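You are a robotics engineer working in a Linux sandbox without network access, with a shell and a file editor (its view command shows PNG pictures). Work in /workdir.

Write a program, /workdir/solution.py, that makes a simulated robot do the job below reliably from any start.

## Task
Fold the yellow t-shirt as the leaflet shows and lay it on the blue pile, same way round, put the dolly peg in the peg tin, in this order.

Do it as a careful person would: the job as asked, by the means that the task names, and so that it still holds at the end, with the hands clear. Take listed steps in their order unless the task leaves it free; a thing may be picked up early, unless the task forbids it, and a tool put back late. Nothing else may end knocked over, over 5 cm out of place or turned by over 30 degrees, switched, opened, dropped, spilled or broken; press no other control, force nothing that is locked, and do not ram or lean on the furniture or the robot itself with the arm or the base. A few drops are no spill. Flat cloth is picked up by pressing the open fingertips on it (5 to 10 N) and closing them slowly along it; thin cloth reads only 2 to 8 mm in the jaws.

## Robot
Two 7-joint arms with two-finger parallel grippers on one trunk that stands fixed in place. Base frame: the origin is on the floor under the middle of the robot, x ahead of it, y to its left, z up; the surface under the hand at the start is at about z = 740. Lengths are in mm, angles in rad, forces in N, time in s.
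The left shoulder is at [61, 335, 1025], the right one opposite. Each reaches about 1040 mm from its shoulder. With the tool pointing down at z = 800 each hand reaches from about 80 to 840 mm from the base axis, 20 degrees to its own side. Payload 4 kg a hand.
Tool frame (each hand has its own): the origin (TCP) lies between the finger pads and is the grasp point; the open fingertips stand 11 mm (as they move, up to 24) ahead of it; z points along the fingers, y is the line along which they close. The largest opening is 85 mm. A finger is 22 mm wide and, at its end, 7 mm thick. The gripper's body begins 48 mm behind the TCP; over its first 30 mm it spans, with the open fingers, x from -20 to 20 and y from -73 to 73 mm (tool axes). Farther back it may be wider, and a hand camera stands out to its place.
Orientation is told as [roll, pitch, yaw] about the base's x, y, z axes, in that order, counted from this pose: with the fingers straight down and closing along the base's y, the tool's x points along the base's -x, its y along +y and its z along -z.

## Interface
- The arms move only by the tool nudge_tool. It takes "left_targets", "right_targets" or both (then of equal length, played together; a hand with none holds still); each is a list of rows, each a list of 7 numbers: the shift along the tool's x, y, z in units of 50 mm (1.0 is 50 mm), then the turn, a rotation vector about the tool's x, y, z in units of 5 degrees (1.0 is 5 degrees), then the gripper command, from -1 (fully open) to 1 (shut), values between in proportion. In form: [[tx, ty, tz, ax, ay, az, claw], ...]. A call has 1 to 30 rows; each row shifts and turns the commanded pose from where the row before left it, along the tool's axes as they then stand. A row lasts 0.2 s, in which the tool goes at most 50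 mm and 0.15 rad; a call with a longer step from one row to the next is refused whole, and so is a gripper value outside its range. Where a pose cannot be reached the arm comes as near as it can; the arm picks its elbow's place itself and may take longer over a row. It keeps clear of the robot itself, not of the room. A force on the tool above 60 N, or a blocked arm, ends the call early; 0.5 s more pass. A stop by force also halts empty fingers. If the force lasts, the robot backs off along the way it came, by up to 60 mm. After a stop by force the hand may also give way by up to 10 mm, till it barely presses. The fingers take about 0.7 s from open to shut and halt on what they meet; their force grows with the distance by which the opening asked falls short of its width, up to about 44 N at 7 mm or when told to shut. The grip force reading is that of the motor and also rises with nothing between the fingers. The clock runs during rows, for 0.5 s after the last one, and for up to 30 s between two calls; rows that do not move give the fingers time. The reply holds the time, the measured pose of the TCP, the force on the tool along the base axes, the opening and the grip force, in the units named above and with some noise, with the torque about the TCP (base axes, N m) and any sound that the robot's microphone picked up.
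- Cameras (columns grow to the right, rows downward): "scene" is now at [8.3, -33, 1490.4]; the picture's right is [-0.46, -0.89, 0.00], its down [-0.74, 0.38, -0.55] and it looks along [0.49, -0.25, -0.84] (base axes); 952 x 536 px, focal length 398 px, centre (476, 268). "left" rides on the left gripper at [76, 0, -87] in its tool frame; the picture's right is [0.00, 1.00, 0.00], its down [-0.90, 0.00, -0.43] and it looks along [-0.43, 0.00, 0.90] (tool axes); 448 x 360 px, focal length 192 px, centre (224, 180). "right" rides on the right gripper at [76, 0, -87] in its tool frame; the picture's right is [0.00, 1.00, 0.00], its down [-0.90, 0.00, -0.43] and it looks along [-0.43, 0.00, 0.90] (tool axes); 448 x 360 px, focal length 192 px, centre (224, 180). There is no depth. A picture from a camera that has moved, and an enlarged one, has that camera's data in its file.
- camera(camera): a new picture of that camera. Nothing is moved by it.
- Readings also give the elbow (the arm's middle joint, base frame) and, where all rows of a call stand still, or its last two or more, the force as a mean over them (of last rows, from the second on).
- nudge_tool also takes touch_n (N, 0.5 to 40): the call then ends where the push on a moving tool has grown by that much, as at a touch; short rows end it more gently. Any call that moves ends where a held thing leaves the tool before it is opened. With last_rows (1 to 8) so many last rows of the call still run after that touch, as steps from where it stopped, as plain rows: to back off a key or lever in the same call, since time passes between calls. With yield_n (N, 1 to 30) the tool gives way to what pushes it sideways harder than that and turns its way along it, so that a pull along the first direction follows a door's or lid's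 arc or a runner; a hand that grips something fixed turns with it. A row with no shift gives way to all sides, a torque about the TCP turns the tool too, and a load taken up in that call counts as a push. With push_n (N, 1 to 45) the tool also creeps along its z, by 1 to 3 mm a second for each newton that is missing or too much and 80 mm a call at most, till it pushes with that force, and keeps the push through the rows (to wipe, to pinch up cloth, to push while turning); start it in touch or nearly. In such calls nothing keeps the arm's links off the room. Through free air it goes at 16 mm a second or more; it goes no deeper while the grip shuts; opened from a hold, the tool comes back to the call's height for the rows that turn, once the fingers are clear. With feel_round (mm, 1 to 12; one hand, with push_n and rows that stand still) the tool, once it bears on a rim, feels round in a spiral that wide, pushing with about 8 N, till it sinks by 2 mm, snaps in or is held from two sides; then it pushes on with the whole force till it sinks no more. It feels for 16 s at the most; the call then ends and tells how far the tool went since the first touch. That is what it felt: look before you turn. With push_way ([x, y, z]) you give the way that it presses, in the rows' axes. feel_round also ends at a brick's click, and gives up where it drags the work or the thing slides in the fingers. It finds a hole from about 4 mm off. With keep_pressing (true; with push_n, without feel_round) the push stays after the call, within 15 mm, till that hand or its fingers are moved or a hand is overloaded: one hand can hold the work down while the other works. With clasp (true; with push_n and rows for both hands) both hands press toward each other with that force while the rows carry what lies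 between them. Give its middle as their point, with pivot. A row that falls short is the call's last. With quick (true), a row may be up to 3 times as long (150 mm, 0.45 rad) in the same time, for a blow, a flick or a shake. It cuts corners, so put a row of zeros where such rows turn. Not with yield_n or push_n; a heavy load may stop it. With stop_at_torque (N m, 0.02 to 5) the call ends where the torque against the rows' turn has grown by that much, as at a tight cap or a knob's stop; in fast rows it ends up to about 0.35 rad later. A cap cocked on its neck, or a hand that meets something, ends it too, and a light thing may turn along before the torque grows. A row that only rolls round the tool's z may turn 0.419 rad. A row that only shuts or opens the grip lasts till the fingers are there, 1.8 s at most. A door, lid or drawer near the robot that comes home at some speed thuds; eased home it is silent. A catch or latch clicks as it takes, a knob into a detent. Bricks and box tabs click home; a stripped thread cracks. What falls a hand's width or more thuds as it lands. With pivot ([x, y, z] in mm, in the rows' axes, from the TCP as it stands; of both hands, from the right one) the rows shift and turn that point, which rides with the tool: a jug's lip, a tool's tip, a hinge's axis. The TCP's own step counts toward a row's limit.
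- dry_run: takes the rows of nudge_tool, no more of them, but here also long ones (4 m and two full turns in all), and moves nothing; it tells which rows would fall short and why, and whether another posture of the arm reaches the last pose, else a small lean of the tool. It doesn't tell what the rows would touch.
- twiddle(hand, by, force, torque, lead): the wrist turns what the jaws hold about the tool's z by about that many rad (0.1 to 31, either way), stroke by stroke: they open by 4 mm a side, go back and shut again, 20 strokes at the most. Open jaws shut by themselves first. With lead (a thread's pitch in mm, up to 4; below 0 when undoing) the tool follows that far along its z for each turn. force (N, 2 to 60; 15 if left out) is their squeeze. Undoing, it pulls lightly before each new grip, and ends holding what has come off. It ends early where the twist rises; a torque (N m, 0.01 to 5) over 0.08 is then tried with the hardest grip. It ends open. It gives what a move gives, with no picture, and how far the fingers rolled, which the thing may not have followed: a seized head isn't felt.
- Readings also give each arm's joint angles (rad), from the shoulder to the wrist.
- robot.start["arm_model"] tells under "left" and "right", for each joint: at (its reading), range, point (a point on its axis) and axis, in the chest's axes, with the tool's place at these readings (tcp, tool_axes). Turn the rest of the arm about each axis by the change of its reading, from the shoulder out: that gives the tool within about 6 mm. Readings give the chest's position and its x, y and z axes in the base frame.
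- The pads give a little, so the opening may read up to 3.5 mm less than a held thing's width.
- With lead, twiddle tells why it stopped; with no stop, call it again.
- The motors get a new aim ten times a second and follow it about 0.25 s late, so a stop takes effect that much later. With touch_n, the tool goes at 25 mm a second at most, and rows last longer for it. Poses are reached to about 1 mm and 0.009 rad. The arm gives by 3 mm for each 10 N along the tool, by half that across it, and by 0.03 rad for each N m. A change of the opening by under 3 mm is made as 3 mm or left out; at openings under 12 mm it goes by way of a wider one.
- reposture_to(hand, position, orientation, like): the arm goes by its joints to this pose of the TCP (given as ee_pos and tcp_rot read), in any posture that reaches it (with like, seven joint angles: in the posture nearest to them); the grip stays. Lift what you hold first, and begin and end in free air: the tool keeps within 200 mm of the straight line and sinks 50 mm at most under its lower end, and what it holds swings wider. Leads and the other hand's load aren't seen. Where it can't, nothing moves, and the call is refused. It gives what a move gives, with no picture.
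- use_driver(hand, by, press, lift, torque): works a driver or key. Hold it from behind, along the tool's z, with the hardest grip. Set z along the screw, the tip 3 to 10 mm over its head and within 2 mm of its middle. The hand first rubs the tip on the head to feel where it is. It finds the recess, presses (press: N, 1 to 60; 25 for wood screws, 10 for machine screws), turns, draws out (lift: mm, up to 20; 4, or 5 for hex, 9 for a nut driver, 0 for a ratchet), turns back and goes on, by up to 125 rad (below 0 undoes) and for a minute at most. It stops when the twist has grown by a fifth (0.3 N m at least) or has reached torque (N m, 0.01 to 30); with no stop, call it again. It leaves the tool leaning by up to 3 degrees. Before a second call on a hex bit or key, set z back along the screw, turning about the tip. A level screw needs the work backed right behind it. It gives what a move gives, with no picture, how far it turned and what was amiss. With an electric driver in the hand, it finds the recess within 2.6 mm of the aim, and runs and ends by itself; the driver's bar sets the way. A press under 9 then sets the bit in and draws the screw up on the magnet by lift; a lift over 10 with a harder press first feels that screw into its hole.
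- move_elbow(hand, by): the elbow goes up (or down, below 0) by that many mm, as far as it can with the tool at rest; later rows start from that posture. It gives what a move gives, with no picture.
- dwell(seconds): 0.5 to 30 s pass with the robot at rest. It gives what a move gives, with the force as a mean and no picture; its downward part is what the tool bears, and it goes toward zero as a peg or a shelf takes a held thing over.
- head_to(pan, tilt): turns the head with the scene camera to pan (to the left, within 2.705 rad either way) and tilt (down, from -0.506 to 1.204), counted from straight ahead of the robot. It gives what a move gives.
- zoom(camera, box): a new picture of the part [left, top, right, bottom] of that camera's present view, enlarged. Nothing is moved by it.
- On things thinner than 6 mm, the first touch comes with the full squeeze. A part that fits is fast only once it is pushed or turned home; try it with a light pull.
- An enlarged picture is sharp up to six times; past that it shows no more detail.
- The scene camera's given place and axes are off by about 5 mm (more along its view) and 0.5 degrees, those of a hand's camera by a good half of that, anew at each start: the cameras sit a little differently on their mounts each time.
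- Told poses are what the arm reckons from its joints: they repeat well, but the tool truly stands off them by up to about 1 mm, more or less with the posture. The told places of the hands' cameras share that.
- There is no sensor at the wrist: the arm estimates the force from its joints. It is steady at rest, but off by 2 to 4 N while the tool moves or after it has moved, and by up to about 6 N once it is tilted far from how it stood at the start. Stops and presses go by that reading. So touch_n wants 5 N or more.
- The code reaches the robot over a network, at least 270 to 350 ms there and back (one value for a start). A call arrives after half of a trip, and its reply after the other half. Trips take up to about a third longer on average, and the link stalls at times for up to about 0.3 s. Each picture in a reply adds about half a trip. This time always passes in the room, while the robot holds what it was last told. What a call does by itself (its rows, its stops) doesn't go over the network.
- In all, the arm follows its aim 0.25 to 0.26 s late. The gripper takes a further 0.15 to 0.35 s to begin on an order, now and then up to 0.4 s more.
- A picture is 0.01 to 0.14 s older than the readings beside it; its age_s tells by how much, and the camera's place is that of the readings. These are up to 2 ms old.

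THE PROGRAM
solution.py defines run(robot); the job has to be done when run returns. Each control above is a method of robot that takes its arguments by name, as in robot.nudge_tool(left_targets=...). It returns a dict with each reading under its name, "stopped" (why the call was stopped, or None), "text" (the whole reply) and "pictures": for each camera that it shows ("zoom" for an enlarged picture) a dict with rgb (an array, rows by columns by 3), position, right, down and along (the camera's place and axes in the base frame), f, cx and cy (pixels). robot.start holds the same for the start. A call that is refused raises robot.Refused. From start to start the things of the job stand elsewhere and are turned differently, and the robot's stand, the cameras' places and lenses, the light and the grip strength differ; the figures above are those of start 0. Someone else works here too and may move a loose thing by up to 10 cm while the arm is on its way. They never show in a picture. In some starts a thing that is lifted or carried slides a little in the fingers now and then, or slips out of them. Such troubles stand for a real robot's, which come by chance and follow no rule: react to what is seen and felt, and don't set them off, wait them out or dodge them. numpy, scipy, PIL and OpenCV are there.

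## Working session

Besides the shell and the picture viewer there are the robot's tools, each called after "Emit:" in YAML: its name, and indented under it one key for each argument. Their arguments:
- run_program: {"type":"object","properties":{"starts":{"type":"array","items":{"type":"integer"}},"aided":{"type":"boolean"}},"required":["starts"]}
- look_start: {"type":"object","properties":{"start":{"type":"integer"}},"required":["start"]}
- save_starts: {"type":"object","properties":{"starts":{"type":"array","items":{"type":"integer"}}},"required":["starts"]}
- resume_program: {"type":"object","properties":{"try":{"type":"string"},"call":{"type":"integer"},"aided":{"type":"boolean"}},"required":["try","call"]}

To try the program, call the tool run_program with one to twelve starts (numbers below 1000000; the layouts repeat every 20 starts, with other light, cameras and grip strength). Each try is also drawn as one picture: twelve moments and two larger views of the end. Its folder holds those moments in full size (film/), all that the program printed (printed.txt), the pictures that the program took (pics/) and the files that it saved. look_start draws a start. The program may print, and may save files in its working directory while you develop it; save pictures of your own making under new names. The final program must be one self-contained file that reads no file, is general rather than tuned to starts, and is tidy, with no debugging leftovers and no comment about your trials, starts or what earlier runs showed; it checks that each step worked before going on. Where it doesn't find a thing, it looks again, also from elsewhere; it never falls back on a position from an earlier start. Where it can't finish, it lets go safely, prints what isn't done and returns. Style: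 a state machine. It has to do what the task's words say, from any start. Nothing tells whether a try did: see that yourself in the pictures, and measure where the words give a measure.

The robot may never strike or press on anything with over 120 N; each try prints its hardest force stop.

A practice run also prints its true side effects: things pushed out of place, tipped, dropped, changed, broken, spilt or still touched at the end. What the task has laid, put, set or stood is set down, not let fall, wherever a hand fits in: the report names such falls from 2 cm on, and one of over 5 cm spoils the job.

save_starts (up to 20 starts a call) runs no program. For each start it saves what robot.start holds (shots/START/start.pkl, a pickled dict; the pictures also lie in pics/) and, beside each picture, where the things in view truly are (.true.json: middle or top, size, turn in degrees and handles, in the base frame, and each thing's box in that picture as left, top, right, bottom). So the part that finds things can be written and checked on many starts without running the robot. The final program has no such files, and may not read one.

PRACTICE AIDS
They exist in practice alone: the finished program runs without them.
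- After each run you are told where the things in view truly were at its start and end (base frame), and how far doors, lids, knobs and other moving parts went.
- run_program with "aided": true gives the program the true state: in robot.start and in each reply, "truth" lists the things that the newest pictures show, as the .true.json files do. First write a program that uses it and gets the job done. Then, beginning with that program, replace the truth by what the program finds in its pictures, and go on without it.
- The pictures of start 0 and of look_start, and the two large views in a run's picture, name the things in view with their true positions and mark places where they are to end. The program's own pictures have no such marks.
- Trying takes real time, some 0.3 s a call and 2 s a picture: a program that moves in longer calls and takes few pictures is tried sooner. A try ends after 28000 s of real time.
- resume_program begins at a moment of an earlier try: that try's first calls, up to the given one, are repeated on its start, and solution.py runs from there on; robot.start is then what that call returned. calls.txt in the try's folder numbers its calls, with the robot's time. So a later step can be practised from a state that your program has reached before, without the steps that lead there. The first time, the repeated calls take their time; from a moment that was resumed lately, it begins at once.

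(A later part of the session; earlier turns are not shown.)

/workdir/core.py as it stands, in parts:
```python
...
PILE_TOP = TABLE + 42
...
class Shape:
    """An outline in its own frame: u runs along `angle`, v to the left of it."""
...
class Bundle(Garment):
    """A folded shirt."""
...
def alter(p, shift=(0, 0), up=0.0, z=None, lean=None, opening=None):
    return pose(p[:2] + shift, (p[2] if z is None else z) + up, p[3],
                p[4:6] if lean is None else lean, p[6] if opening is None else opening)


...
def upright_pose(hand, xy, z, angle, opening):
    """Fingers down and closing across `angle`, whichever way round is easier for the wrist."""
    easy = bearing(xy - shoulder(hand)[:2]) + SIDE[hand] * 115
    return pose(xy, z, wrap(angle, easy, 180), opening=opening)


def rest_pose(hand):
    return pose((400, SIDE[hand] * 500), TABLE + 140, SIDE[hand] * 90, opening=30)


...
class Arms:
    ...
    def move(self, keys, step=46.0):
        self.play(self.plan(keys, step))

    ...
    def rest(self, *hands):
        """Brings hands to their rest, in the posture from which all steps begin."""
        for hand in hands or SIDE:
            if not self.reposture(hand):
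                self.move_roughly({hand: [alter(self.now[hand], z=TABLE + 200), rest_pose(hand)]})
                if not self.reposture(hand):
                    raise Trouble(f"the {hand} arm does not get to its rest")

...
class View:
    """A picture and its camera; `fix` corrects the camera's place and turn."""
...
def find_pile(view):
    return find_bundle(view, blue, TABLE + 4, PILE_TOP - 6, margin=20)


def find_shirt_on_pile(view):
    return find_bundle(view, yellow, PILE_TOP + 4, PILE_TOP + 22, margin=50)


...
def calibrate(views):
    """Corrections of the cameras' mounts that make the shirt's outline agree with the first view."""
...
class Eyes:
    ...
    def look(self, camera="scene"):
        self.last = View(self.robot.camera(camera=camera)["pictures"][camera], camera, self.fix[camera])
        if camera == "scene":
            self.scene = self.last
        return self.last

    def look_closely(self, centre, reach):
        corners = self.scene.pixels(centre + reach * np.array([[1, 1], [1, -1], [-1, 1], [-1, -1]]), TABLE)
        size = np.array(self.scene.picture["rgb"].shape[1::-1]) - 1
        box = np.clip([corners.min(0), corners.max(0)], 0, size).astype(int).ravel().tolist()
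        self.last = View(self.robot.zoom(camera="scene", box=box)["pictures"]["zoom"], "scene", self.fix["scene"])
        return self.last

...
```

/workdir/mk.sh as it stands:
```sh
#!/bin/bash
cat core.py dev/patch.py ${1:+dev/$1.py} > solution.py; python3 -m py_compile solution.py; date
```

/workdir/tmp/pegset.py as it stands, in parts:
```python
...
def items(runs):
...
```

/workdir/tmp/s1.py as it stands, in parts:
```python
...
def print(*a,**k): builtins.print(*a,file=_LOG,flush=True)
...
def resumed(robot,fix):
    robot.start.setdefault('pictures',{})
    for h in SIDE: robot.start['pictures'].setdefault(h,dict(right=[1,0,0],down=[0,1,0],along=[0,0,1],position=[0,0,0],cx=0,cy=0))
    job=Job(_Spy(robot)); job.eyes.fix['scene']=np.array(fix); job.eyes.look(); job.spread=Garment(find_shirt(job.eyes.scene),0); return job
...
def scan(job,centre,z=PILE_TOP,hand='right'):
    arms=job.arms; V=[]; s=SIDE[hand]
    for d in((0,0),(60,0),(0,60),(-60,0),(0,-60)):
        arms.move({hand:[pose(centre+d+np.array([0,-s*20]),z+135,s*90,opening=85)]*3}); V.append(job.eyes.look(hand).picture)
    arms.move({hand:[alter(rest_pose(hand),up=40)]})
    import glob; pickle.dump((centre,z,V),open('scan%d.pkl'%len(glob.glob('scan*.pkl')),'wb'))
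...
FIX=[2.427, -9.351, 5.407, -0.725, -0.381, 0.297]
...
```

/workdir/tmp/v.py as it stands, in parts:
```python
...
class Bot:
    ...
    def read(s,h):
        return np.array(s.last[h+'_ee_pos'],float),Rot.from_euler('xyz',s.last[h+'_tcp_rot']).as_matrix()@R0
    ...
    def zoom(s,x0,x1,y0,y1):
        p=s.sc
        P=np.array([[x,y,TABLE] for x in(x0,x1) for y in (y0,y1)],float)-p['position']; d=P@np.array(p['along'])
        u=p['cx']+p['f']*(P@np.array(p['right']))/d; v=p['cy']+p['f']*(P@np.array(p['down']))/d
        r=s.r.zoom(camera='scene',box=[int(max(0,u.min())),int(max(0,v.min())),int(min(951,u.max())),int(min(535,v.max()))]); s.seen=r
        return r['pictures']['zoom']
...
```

View /workdir/tmp/a.png

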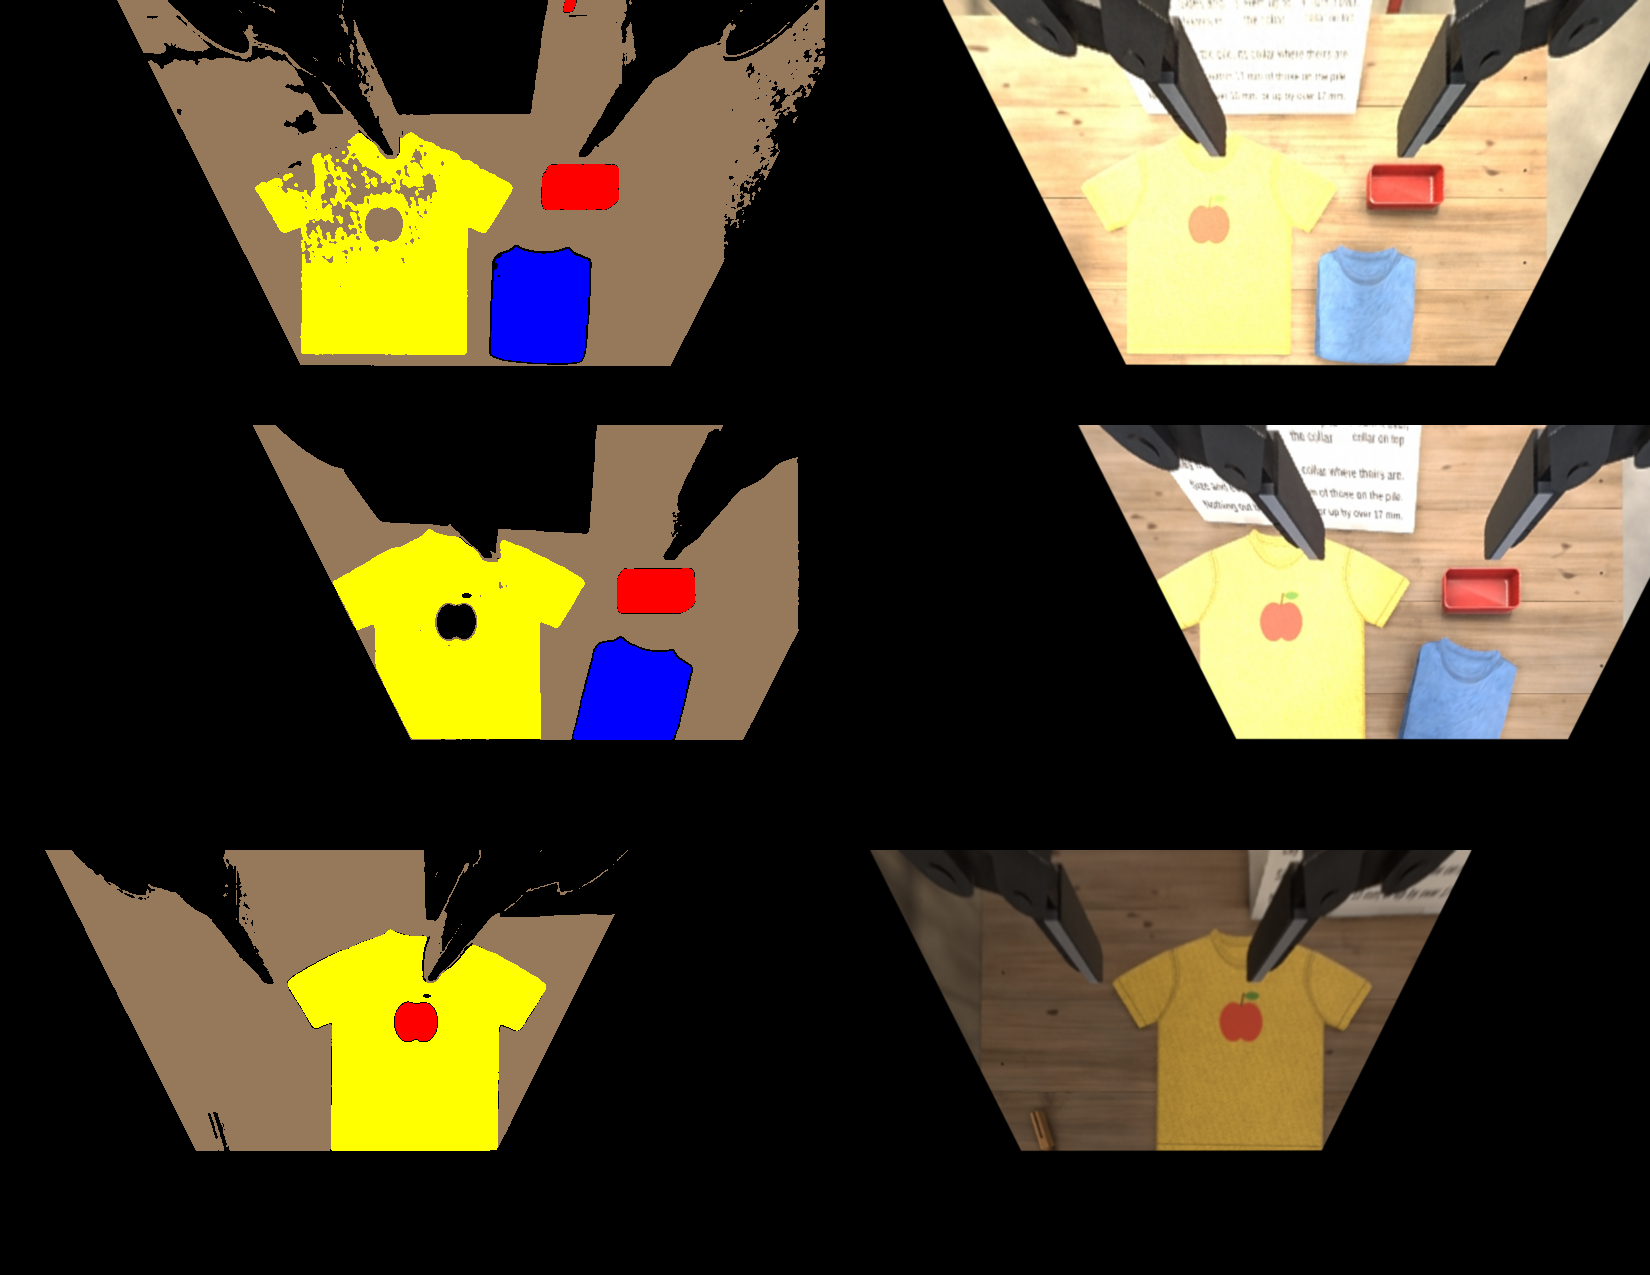

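```bash
cd /workdir && cp core.py old/core_061b.py && ls runs/061_start12000/pics | grep png | sed -n '24,40p' | tr '\n' ' '; sed -n 76,104p runs/061_start12000/calls.txt | tr '\n' ';'; python3 - <<'E'
import glob,cv2,numpy as np
T=[]
for k in(12000,12011,12003,12009):
    fs=sorted(glob.glob(f'runs/061_start{k}/pics/*.png')); z=[i for i,f in enumerate(fs) if 'zoom' in f][-1]; f=fs[z+2]; print(f)
    im=cv2.imread(f)[130:430,250:650]; T.append(cv2.resize(im,None,fx=2,fy=2,interpolation=cv2.INTER_CUBIC))
cv2.imwrite('tmp/a.png',np.vstack([np.hstack(T[:2]),np.hstack(T[2:])]))
E
```

```text
100_zoom.png 101_scene.png 102_zoom.png 104_scene.png 109_scene.png 135_scene.png 136_scene.png 137_scene.png 138_scene.png 141_left.png 152_scene.png 153_scene.png 156_right.png 162_scene.png 168_scene.png 169_scene.png 76 215.0 s reposture_to;77 215.4 s zoom;78 216.1 s camera;79 216.8 s zoom;80 223.6 s nudge_tool;81 223.9 s camera;82 225.8 s nudge_tool;83 229.5 s nudge_tool;84 230.6 s nudge_tool;85 233.2 s nudge_tool;86 233.6 s camera;87 238.7 s nudge_tool;88 243.5 s nudge_tool;89 246.2 s nudge_tool;90 251.1 s nudge_tool;91 253.3 s reposture_to;92 260.7 s reposture_to;93 262.7 s nudge_tool;94 266.1 s nudge_tool;95 267.4 s nudge_tool;96 268.9 s nudge_tool;97 272.3 s nudge_tool;98 273.6 s nudge_tool;99 275.1 s nudge_tool;100 278.4 s nudge_tool;101 279.5 s nudge_tool;102 282.9 s nudge_tool;103 286.4 s nudge_tool;104 287.6 s nudge_tool;runs/061_start12000/pics/109_scene.png
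runs/061_start12011/pics/110_scene.png
runs/061_start12003/pics/088_scene.png
runs/061_start12009/pics/114_scene.png
```

View /workdir/tmp/a.png

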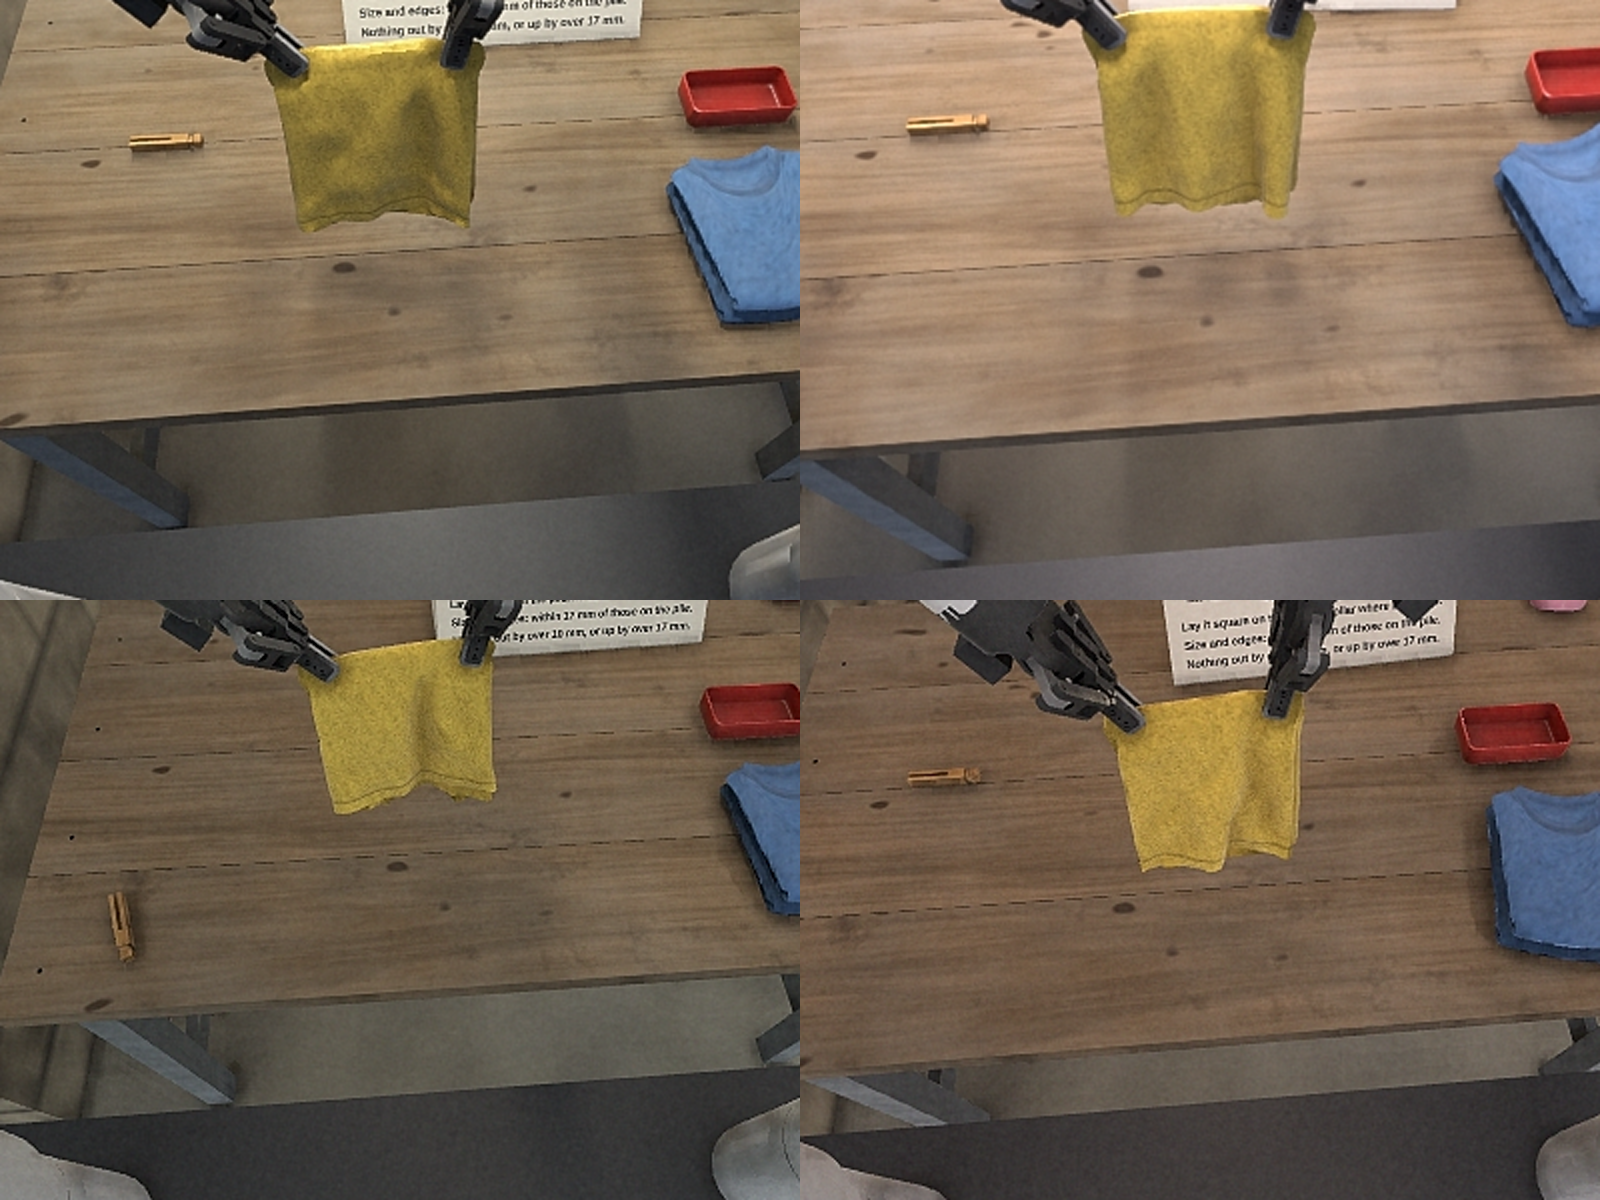

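```bash
cd /workdir && sed -n 105,116p runs/061_start12000/calls.txt | tr '\n' ';'; cat tmp/hm.py | head -40; python3 - <<'E'
import sys,json,glob,cv2,numpy as np,pickle
sys.path.insert(0,'/workdir')
from core import *
def load(f):
    p=json.load(open(f[:-4]+'.json')); p['rgb']=cv2.imread(f)[...,::-1].copy(); return p
d='runs/061_start12000/pics/'
fs=sorted(glob.glob(d+'*.png')); print([f[len(d):] for f in fs[:16]])
z=[i for i,f in enumerate(fs) if 'zoom' in f][0]
V=[View(load(fs[z-6]),'scene'),View(load(d+'000_left.png'),'left'),View(load(d+'000_right.png'),'right'),View(load(fs[z-3]),'left'),View(load(fs[z-2]),'right')]
print(fs[z-6:z]); fix=calibrate(V); pile=find_pile(View(load(d+'101_scene.png'),'scene',fix['scene'])); print(pile.centre,pile.angle,pile.half)
open('dev/h0.txt','w').write('FIX=%s\nPILE=%s\n'%({k:v.round(2).tolist() for k,v in fix.items()},pile.outline.astype(int).tolist()))
E
```

```text
105 290.7 s nudge_tool;106 292.6 s reposture_to;107 293.8 s reposture_to;108 294.2 s camera;109 294.9 s camera;110 295.7 s camera;111 296.5 s camera;112 299.8 s nudge_tool;113 301.2 s nudge_tool;114 301.6 s camera;115 303.3 s nudge_tool;116 305.2 s nudge_tool;# height maps from scans
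import sys,glob,pickle,cv2,numpy as np
sys.path.insert(0,'/workdir'); import core as C
def height(f):
    c,z0,V=pickle.load(open(f,'rb')); V=[C.View(p,'right') for p in V]
    G=np.stack(np.mgrid[150:-150:-1,135:-135:-1],-1)+np.array(c); zs=np.arange(-4,56,1.); sc=[];ye=[]
    B=lambda a,s:cv2.GaussianBlur(a,(0,0),s)
    for z in zs:
        I=[];M=[]
        for v in V:
            uv=v.pixels(G,z0+z).astype('f4'); im=cv2.remap(v.picture['rgb'].astype('f4'),uv[...,0],uv[...,1],cv2.INTER_LINEAR)
            r,g,b=im.transpose(2,0,1); M.append(((r>1.4*b)&(r>50)).astype('f4')); g=np.log(r+g+10); g=B(g,.8)-B(g,4); I.append(g/np.sqrt(B(g*g,4)+1e-5))
        n=sum(I[i]*I[j]*M[i]*M[j] for i in range(5) for j in range(i)); w=sum(M[i]*M[j] for i in range(5) for j in range(i))
        sc.append(B(n,5)/(B(w,5)+2))
    sc=np.array(sc); k=sc.argmax(0); H=cv2.medianBlur(zs[k].astype('f4'),5); q=sc.max(0)
    v=V[0]; P=np.concatenate([G,(z0+H)[...,None]],-1); qq=(P-v.place)@v.axes; uv=(v.centre+v.picture['f']*qq[...,:2]/qq[...,2:]).astype('f4')
    im=cv2.remap(v.picture['rgb'],uv[...,0],uv[...,1],cv2.INTER_LINEAR); r,g,b=im.astype('f4').transpose(2,0,1)
    m=C.opened((r>1.7*b)&(r>50)&(r<1.45*g),5); n,L,st,_=cv2.connectedComponentsWithStats(m.astype('u1')); m=L==1+st[1:,4].argmax(); m=C.morph(m,cv2.MORPH_ERODE,13)&(q>0.25)
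    return H,m,im,q
if __name__=='__main__':
    ims=[]
    for f in [x for a in sys.argv[1:] for x in sorted(glob.glob(f'runs/{a}*/scan*.pkl'))]:
        H,m,im,q=height(f); p=np.percentile(H[m],[5,25,50,75,95,99.7]); print(f[5:],'pct',p,'up %.0f'%(p[-1]-p[2]),'q %.2f'%np.median(q[m]))
        col=cv2.applyColorMap(np.clip(H*255/45,0,255).astype('u1'),cv2.COLORMAP_JET)*m[...,None]
        o=np.vstack([im[...,::-1],col]).copy(); cv2.putText(o,f.split('start')[1][:-4],(3,14),0,.5,(255,255,255),1); ims.append(cv2.resize(o,None,fx=.8,fy=.8,interpolation=cv2.INTER_AREA))
    while len(ims)>8 and len(ims)%8: ims.append(ims[0]*0)
    cv2.imwrite('tmp/a.png',np.vstack([np.hstack(ims[i:i+8]) for i in range(0,len(ims),8)])[::1])
['000_left.png', '000_right.png', '000_scene.png', '005_scene.png', '006_scene.png', '007_scene.png', '008_scene.png', '011_left.png', '028_scene.png', '029_scene.png', '030_scene.png', '032_left.png', '033_right.png', '035_scene.png', '049_zoom.png', '050_zoom.png']
['runs/061_start12000/pics/028_scene.png', 'runs/061_start12000/pics/029_scene.png', 'runs/061_start12000/pics/030_scene.png', 'runs/061_start12000/pics/032_left.png', 'runs/061_start12000/pics/033_right.png', 'runs/061_start12000/pics/035_scene.png']
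[ 451.22867283 -425.05941419] 186.17377140156412 85.91227513566054
```

```bash
cd /workdir && cat > dev/h1_body.py <<'E'
def gaps(job):
    job.arms.rest(); s=find_shirt_on_pile(job.eyes.look()); pile=job.pile; laid=Shape(s.outline,pile.angle)
    job.eyes.look_closely(pile.centre,170)
    print('GAPS',[round(np.percentile(a,q)-np.percentile(b,q)) for a,b in((laid.u,pile.u),(laid.v,pile.v)) for q in(3,97)],'max',round(laid.v.min()-pile.v.min()),round(laid.v.max()-pile.v.max()))
    return laid
def tuck(job,laid,side,dz,past):
    arms,pile=job.arms,job.pile
    out=side*laid.v; u=np.mean(laid.u[out>out.max()-10]); edge=pile.edge[side](u); far=side*out.max()
    def at(v,z): return upright_pose('right',pile.at(u,v),z,pile.angle+90,30)
    a=far+side*25; b=edge+side*(11-past); z=PILE_TOP+dz
    arms.move({'right':[at(a,PILE_TOP+70)]}); arms.move({'right':[at(a,z)]},step=25)
    arms.move({'right':[at(b,z)]},step=5); job.eyes.look('right')
    arms.move({'right':[at(b+side*20,z+2),at(b+side*20,PILE_TOP+70)]},step=15); arms.move({'right':[alter(rest_pose('right'),up=20)]})
def run(robot):
    job=resumed(robot,FIX['scene']); job.eyes.fix={k:np.array(v) for k,v in FIX.items()}; job.pile=Bundle(np.array(PILE,float),180)
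    laid=gaps(job); scan(job,job.pile.centre)
    for dz,past in TRY:
        tuck(job,laid,-1,dz,past); laid=gaps(job); scan(job,job.pile.centre)
E
(cat dev/h0.txt; echo "TRY=[(-4,-2),(1,6)]"; cat dev/h1_body.py) > dev/h1.py; ./mk.sh h1
```

```text
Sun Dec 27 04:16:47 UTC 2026
```

Emit:
resume_program:
  try: "061_start12000"
  call: 107
  aided: true

```text
start 12000: the program ran to its end; ended at 368 s after 58 calls; force stops 0; side effects: none; picture: runs/062_start12000/film.png
truly, at the start (base frame, mm): yellow t-shirt middle [542.0, -52.0, 742.0], its own corners (two of the hem, then the upper outer ends) [[306.0, 108.0, 742.0], [315.0, -225.0, 742.0], [664.0, -301.0, 743.0], [650.0, 203.0, 743.0]], the middle of its top edge [745.0, -46.0, 742.0], 100% lying open; dolly peg middle [459.0, 180.0, 748.0], turned -19.0 degrees; peg tin top [665.0, -450.0, 744.0], turned -90.0 degrees; folded blue t-shirt middle [457.0, -426.0, 771.0], turned -83.0 degrees; folded blue t-shirt middle [457.0, -419.0, 750.0], turned -86.0 degrees; peg tin middle [665.0, -450.0, 757.0], turned -90.0 degrees
truly, at the end (base frame, mm): yellow t-shirt middle [440.0, -429.0, 793.0], its own corners (two of the hem, then the upper outer ends) [[539.0, -350.0, 790.0], [542.0, -469.0, 787.0], [443.0, -391.0, 793.0], [471.0, -464.0, 790.0]], the middle of its top edge [553.0, -432.0, 783.0], 28% lying open; dolly peg middle [651.0, 305.0, 748.0], turned -90.0 degrees; peg tin top [665.0, -450.0, 744.0], turned -90.0 degrees; folded blue t-shirt middle [456.0, -431.0, 771.0], turned -86.0 degrees; folded blue t-shirt middle [457.0, -422.0, 750.0], turned -87.0 degrees; peg tin middle [665.0, -450.0, 757.0], turned -90.0 degrees
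```

```bash
cd /workdir && cp old/solution_061.py solution.py; grep "GAPS\|TEXT" runs/062_start12000/log.txt; grep -A2 "^tuck" runs/062_start12000/log.txt | grep " r " | cut -c1-130; python3 tmp/hm.py 062; cp tmp/a.png tmp/b.png; python3 - <<'E'
import glob,cv2,numpy as np
Z=[cv2.imread(f) for f in sorted(glob.glob('runs/062_start12000/pics/*zoom.png'))]
Z=[cv2.resize(z,(560,int(560*z.shape[0]/z.shape[1]))) for z in Z]; b=cv2.imread('tmp/b.png'); top=np.hstack(Z)
cv2.imwrite('tmp/a.png',np.vstack([top,np.pad(b,((0,0),(0,top.shape[1]-b.shape[1]),(0,0)))]))
E
```

```text
GAPS [5, 1, -25, 8] max -28 8
GAPS [7, 2, -14, 13] max -21 13
GAPS [6, 3, -8, 15] max -17 16
    r [ 499.2 -278.6  852.   -83.8    0.     0.    30. ] tip[ 499.9 -277.5  852.7] F[0.6, -1.1, -0.1] w29.6 g0.0 j[-0.03, 0.52, -0
    r [ 499.2 -278.6  778.   -83.8    0.     0.    30. ] tip[ 498.5 -279.4  778.3] F[-0.6, -0.5, 2.0] w30.0 g0.0 j[-0.01, 0.66, -0
    r [ 503.6 -319.7  778.   -83.8    0.     0.    30. ] tip[ 504.7 -320.   778.5] F[-0.2, -1.3, 1.6] w30.0 g0.1 j[-0.1, 0.66, -0.
    r [ 501.5 -299.8  852.   -83.8    0.     0.    30. ] tip[ 500.9 -300.4  852.3] F[0.4, -0.6, 1.0] w29.6 g0.0 j[-0.1, 0.52, -0.2
    r [ 400. -500.  900.  -90.    0.    0.   30.] tip[ 401. -499.  901.] F[-0.6, -0.9, -0.1] w29.6 g0.1 j[-0.59, 0.32, -0.16, 1.9,
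    r [ 505.2 -285.7  852.   -83.8    0.     0.    30. ] tip[ 504.8 -285.1  851.4] F[-1.5, -0.8, 0.9] w30.3 g0.1 j[-0.04, 0.54, -0
    r [ 505.2 -285.7  783.   -83.8    0.     0.    30. ] tip[ 504.7 -286.1  783.5] F[-1.3, -0.8, 0.8] w30.3 g0.1 j[-0.02, 0.65, -0
    r [ 509.6 -327.1  783.   -83.8    0.     0.    30. ] tip[ 510.6 -326.6  783.4] F[-0.2, 1.4, 2.3] w30.3 g0.2 j[-0.13, 0.66, -0.
    r [ 507.5 -307.2  852.   -83.8    0.     0.    30. ] tip[ 507.1 -307.2  851.9] F[0.4, -0.7, 0.1] w30.3 g0.0 j[-0.1, 0.53, -0.2
    r [ 400. -500.  900.  -90.    0.    0.   30.] tip[ 400.3 -501.1  899.9] F[-0.5, -2.7, -0.3] w30.3 g0.0 j[-0.58, 0.33, -0.14, 1
062_start12000/scan0.pkl pct [12. 22. 27. 30. 35. 40.] up 13 q 0.54
062_start12000/scan1.pkl pct [12. 22. 27. 31. 36. 53.] up 26 q 0.54
062_start12000/scan2.pkl pct [12. 22. 27. 31. 36. 41.] up 14 q 0.54
```

View /workdir/tmp/a.png

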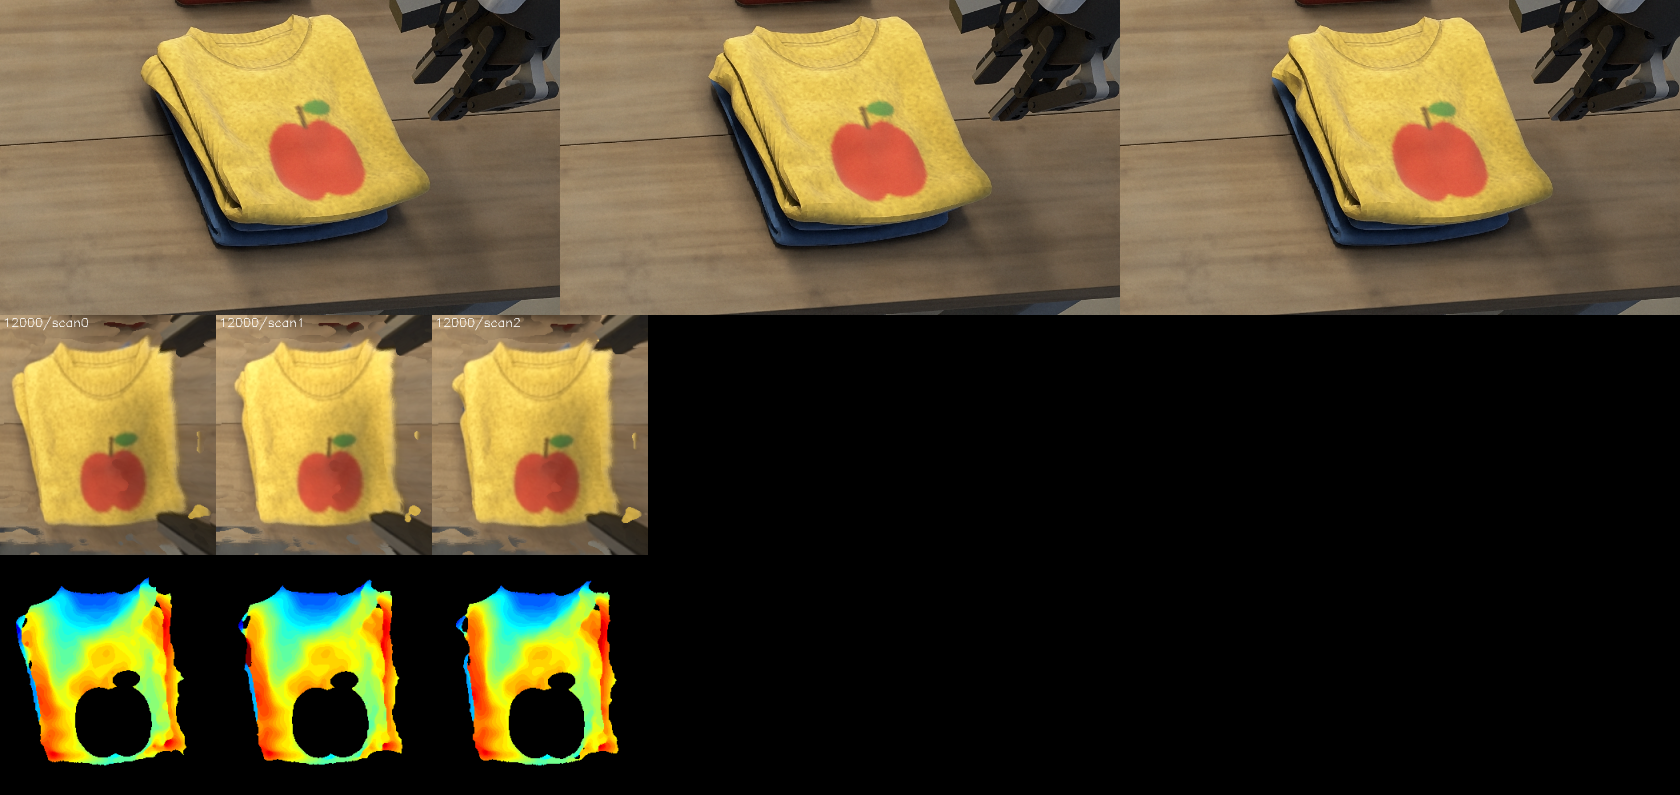

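```bash
cd /workdir && python3 - <<'E'
s=open('dev/h1_body.py').read()
s=s.replace("u=np.mean(laid.u[out>out.max()-10])","u=np.mean(laid.u[out>out.max()-3])").replace("pile.angle+90,30)","pile.angle,0)").replace("b=edge+side*(11-past)","b=edge+side*(7-past)")
open('dev/h2_body.py','w').write(s)
E
(cat dev/h0.txt; echo "TRY=[(-2,-7),(-2,-7)]"; cat dev/h2_body.py) > dev/h2.py; ./mk.sh h2
```

```text
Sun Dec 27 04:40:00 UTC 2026
```

Emit:
resume_program:
  try: "061_start12000"
  call: 107
  aided: true

```text
start 12000: the program ran to its end; ended at 371 s after 58 calls; force stops 0; side effects: none; picture: runs/063_start12000/film.png
truly, at the start (base frame, mm): yellow t-shirt middle [542.0, -52.0, 742.0], its own corners (two of the hem, then the upper outer ends) [[306.0, 108.0, 742.0], [315.0, -225.0, 742.0], [664.0, -301.0, 743.0], [650.0, 203.0, 743.0]], the middle of its top edge [745.0, -46.0, 742.0], 100% lying open; dolly peg middle [459.0, 180.0, 748.0], turned -19.0 degrees; peg tin top [665.0, -450.0, 744.0], turned -90.0 degrees; folded blue t-shirt middle [457.0, -426.0, 771.0], turned -83.0 degrees; folded blue t-shirt middle [457.0, -419.0, 750.0], turned -86.0 degrees; peg tin middle [665.0, -450.0, 757.0], turned -90.0 degrees
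truly, at the end (base frame, mm): yellow t-shirt middle [441.0, -426.0, 793.0], its own corners (two of the hem, then the upper outer ends) [[538.0, -342.0, 787.0], [544.0, -462.0, 787.0], [443.0, -388.0, 793.0], [473.0, -460.0, 790.0]], the middle of its top edge [554.0, -424.0, 783.0], 28% lying open; dolly peg middle [651.0, 305.0, 748.0], turned -90.0 degrees; peg tin top [665.0, -450.0, 744.0], turned -90.0 degrees; folded blue t-shirt middle [457.0, -427.0, 771.0], turned -84.0 degrees; folded blue t-shirt middle [457.0, -419.0, 750.0], turned -86.0 degrees; peg tin middle [665.0, -450.0, 757.0], turned -90.0 degrees
```

```bash
cd /workdir && cp old/solution_061.py solution.py; cat > tmp/tk.sh <<'X'
grep "GAPS\|TEXT" runs/$1_start*/log.txt; python3 tmp/hm.py $1; cp tmp/a.png tmp/b.png; python3 - $1 <<'E'
import glob,cv2,numpy as np,sys
Z=[cv2.imread(f) for f in sorted(glob.glob(f'runs/{sys.argv[1]}_start*/pics/*zoom.png'))]
Z=[cv2.resize(z,(560,int(560*z.shape[0]/z.shape[1]))) for z in Z]; b=cv2.resize(cv2.imread('tmp/b.png')[:240],None,fx=1.7,fy=1.7); top=np.hstack(Z)
cv2.imwrite('tmp/a.png',np.vstack([top,np.pad(b,((0,0),(0,top.shape[1]-b.shape[1]),(0,0)))]))
E
X
bash tmp/tk.sh 063
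```

```text
GAPS [5, 1, -25, 8] max -28 8
GAPS [5, 1, -21, 8] max -26 8
GAPS [5, 1, -18, 9] max -24 10
063_start12000/scan0.pkl pct [12. 22. 27. 31. 36. 40.] up 13 q 0.56
063_start12000/scan1.pkl pct [12. 22. 27. 31. 35. 40.] up 13 q 0.56
063_start12000/scan2.pkl pct [12. 22. 27. 31. 36. 39.] up 12 q 0.56
```

View /workdir/tmp/a.png

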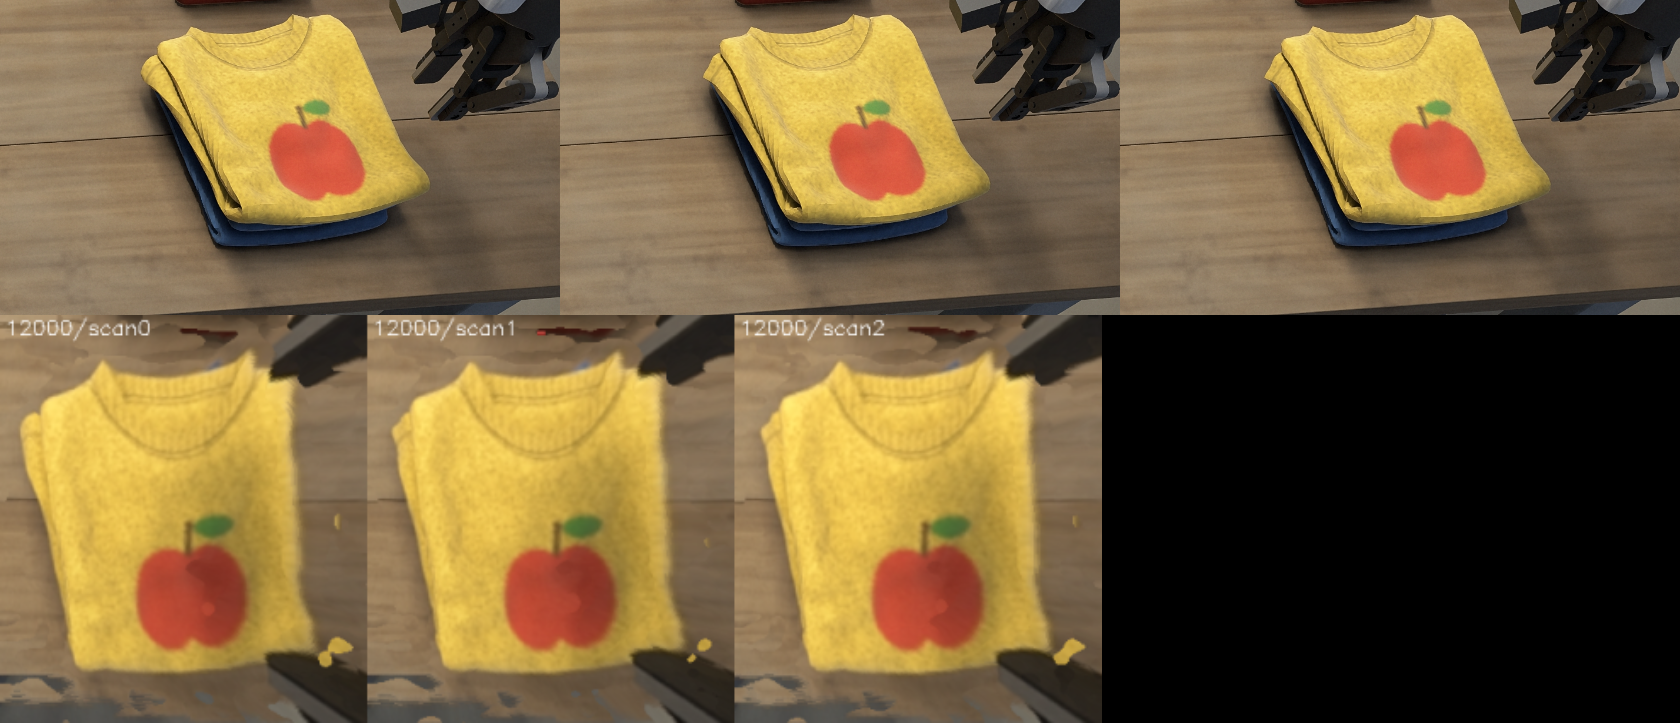

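```bash
cd /workdir && (cat dev/h0.txt; echo "TRY=[(3,3),(3,3)]"; cat dev/h2_body.py) > dev/h2.py; ./mk.sh h2
```

```text
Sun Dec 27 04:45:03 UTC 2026
```

Emit:
resume_program:
  try: "061_start12000"
  call: 107
  aided: true

```text
start 12000: the program ran to its end; ended at 373 s after 58 calls; force stops 0; side effects: none; picture: runs/064_start12000/film.png
truly, at the start (base frame, mm): yellow t-shirt middle [542.0, -52.0, 742.0], its own corners (two of the hem, then the upper outer ends) [[306.0, 108.0, 742.0], [315.0, -225.0, 742.0], [664.0, -301.0, 743.0], [650.0, 203.0, 743.0]], the middle of its top edge [745.0, -46.0, 742.0], 100% lying open; dolly peg middle [459.0, 180.0, 748.0], turned -19.0 degrees; peg tin top [665.0, -450.0, 744.0], turned -90.0 degrees; folded blue t-shirt middle [457.0, -426.0, 771.0], turned -83.0 degrees; folded blue t-shirt middle [457.0, -419.0, 750.0], turned -86.0 degrees; peg tin middle [665.0, -450.0, 757.0], turned -90.0 degrees
truly, at the end (base frame, mm): yellow t-shirt middle [441.0, -425.0, 793.0], its own corners (two of the hem, then the upper outer ends) [[538.0, -347.0, 788.0], [544.0, -461.0, 787.0], [443.0, -387.0, 793.0], [474.0, -459.0, 790.0]], the middle of its top edge [554.0, -424.0, 783.0], 28% lying open; dolly peg middle [651.0, 305.0, 748.0], turned -90.0 degrees; peg tin top [665.0, -450.0, 744.0], turned -90.0 degrees; folded blue t-shirt middle [457.0, -427.0, 771.0], turned -84.0 degrees; folded blue t-shirt middle [457.0, -419.0, 750.0], turned -86.0 degrees; peg tin middle [665.0, -450.0, 757.0], turned -90.0 degrees
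```

```bash
cd /workdir && cp old/solution_061.py solution.py; bash tmp/tk.sh 064
```

```text
GAPS [5, 1, -25, 8] max -28 8
GAPS [5, 1, -16, 9] max -21 9
GAPS [5, 1, -15, 9] max -20 9
064_start12000/scan0.pkl pct [12. 22. 27. 31. 36. 40.] up 13 q 0.56
064_start12000/scan1.pkl pct [12. 22. 27. 31. 36. 40.] up 13 q 0.56
064_start12000/scan2.pkl pct [12. 22. 27. 31. 36. 40.] up 13 q 0.56
```

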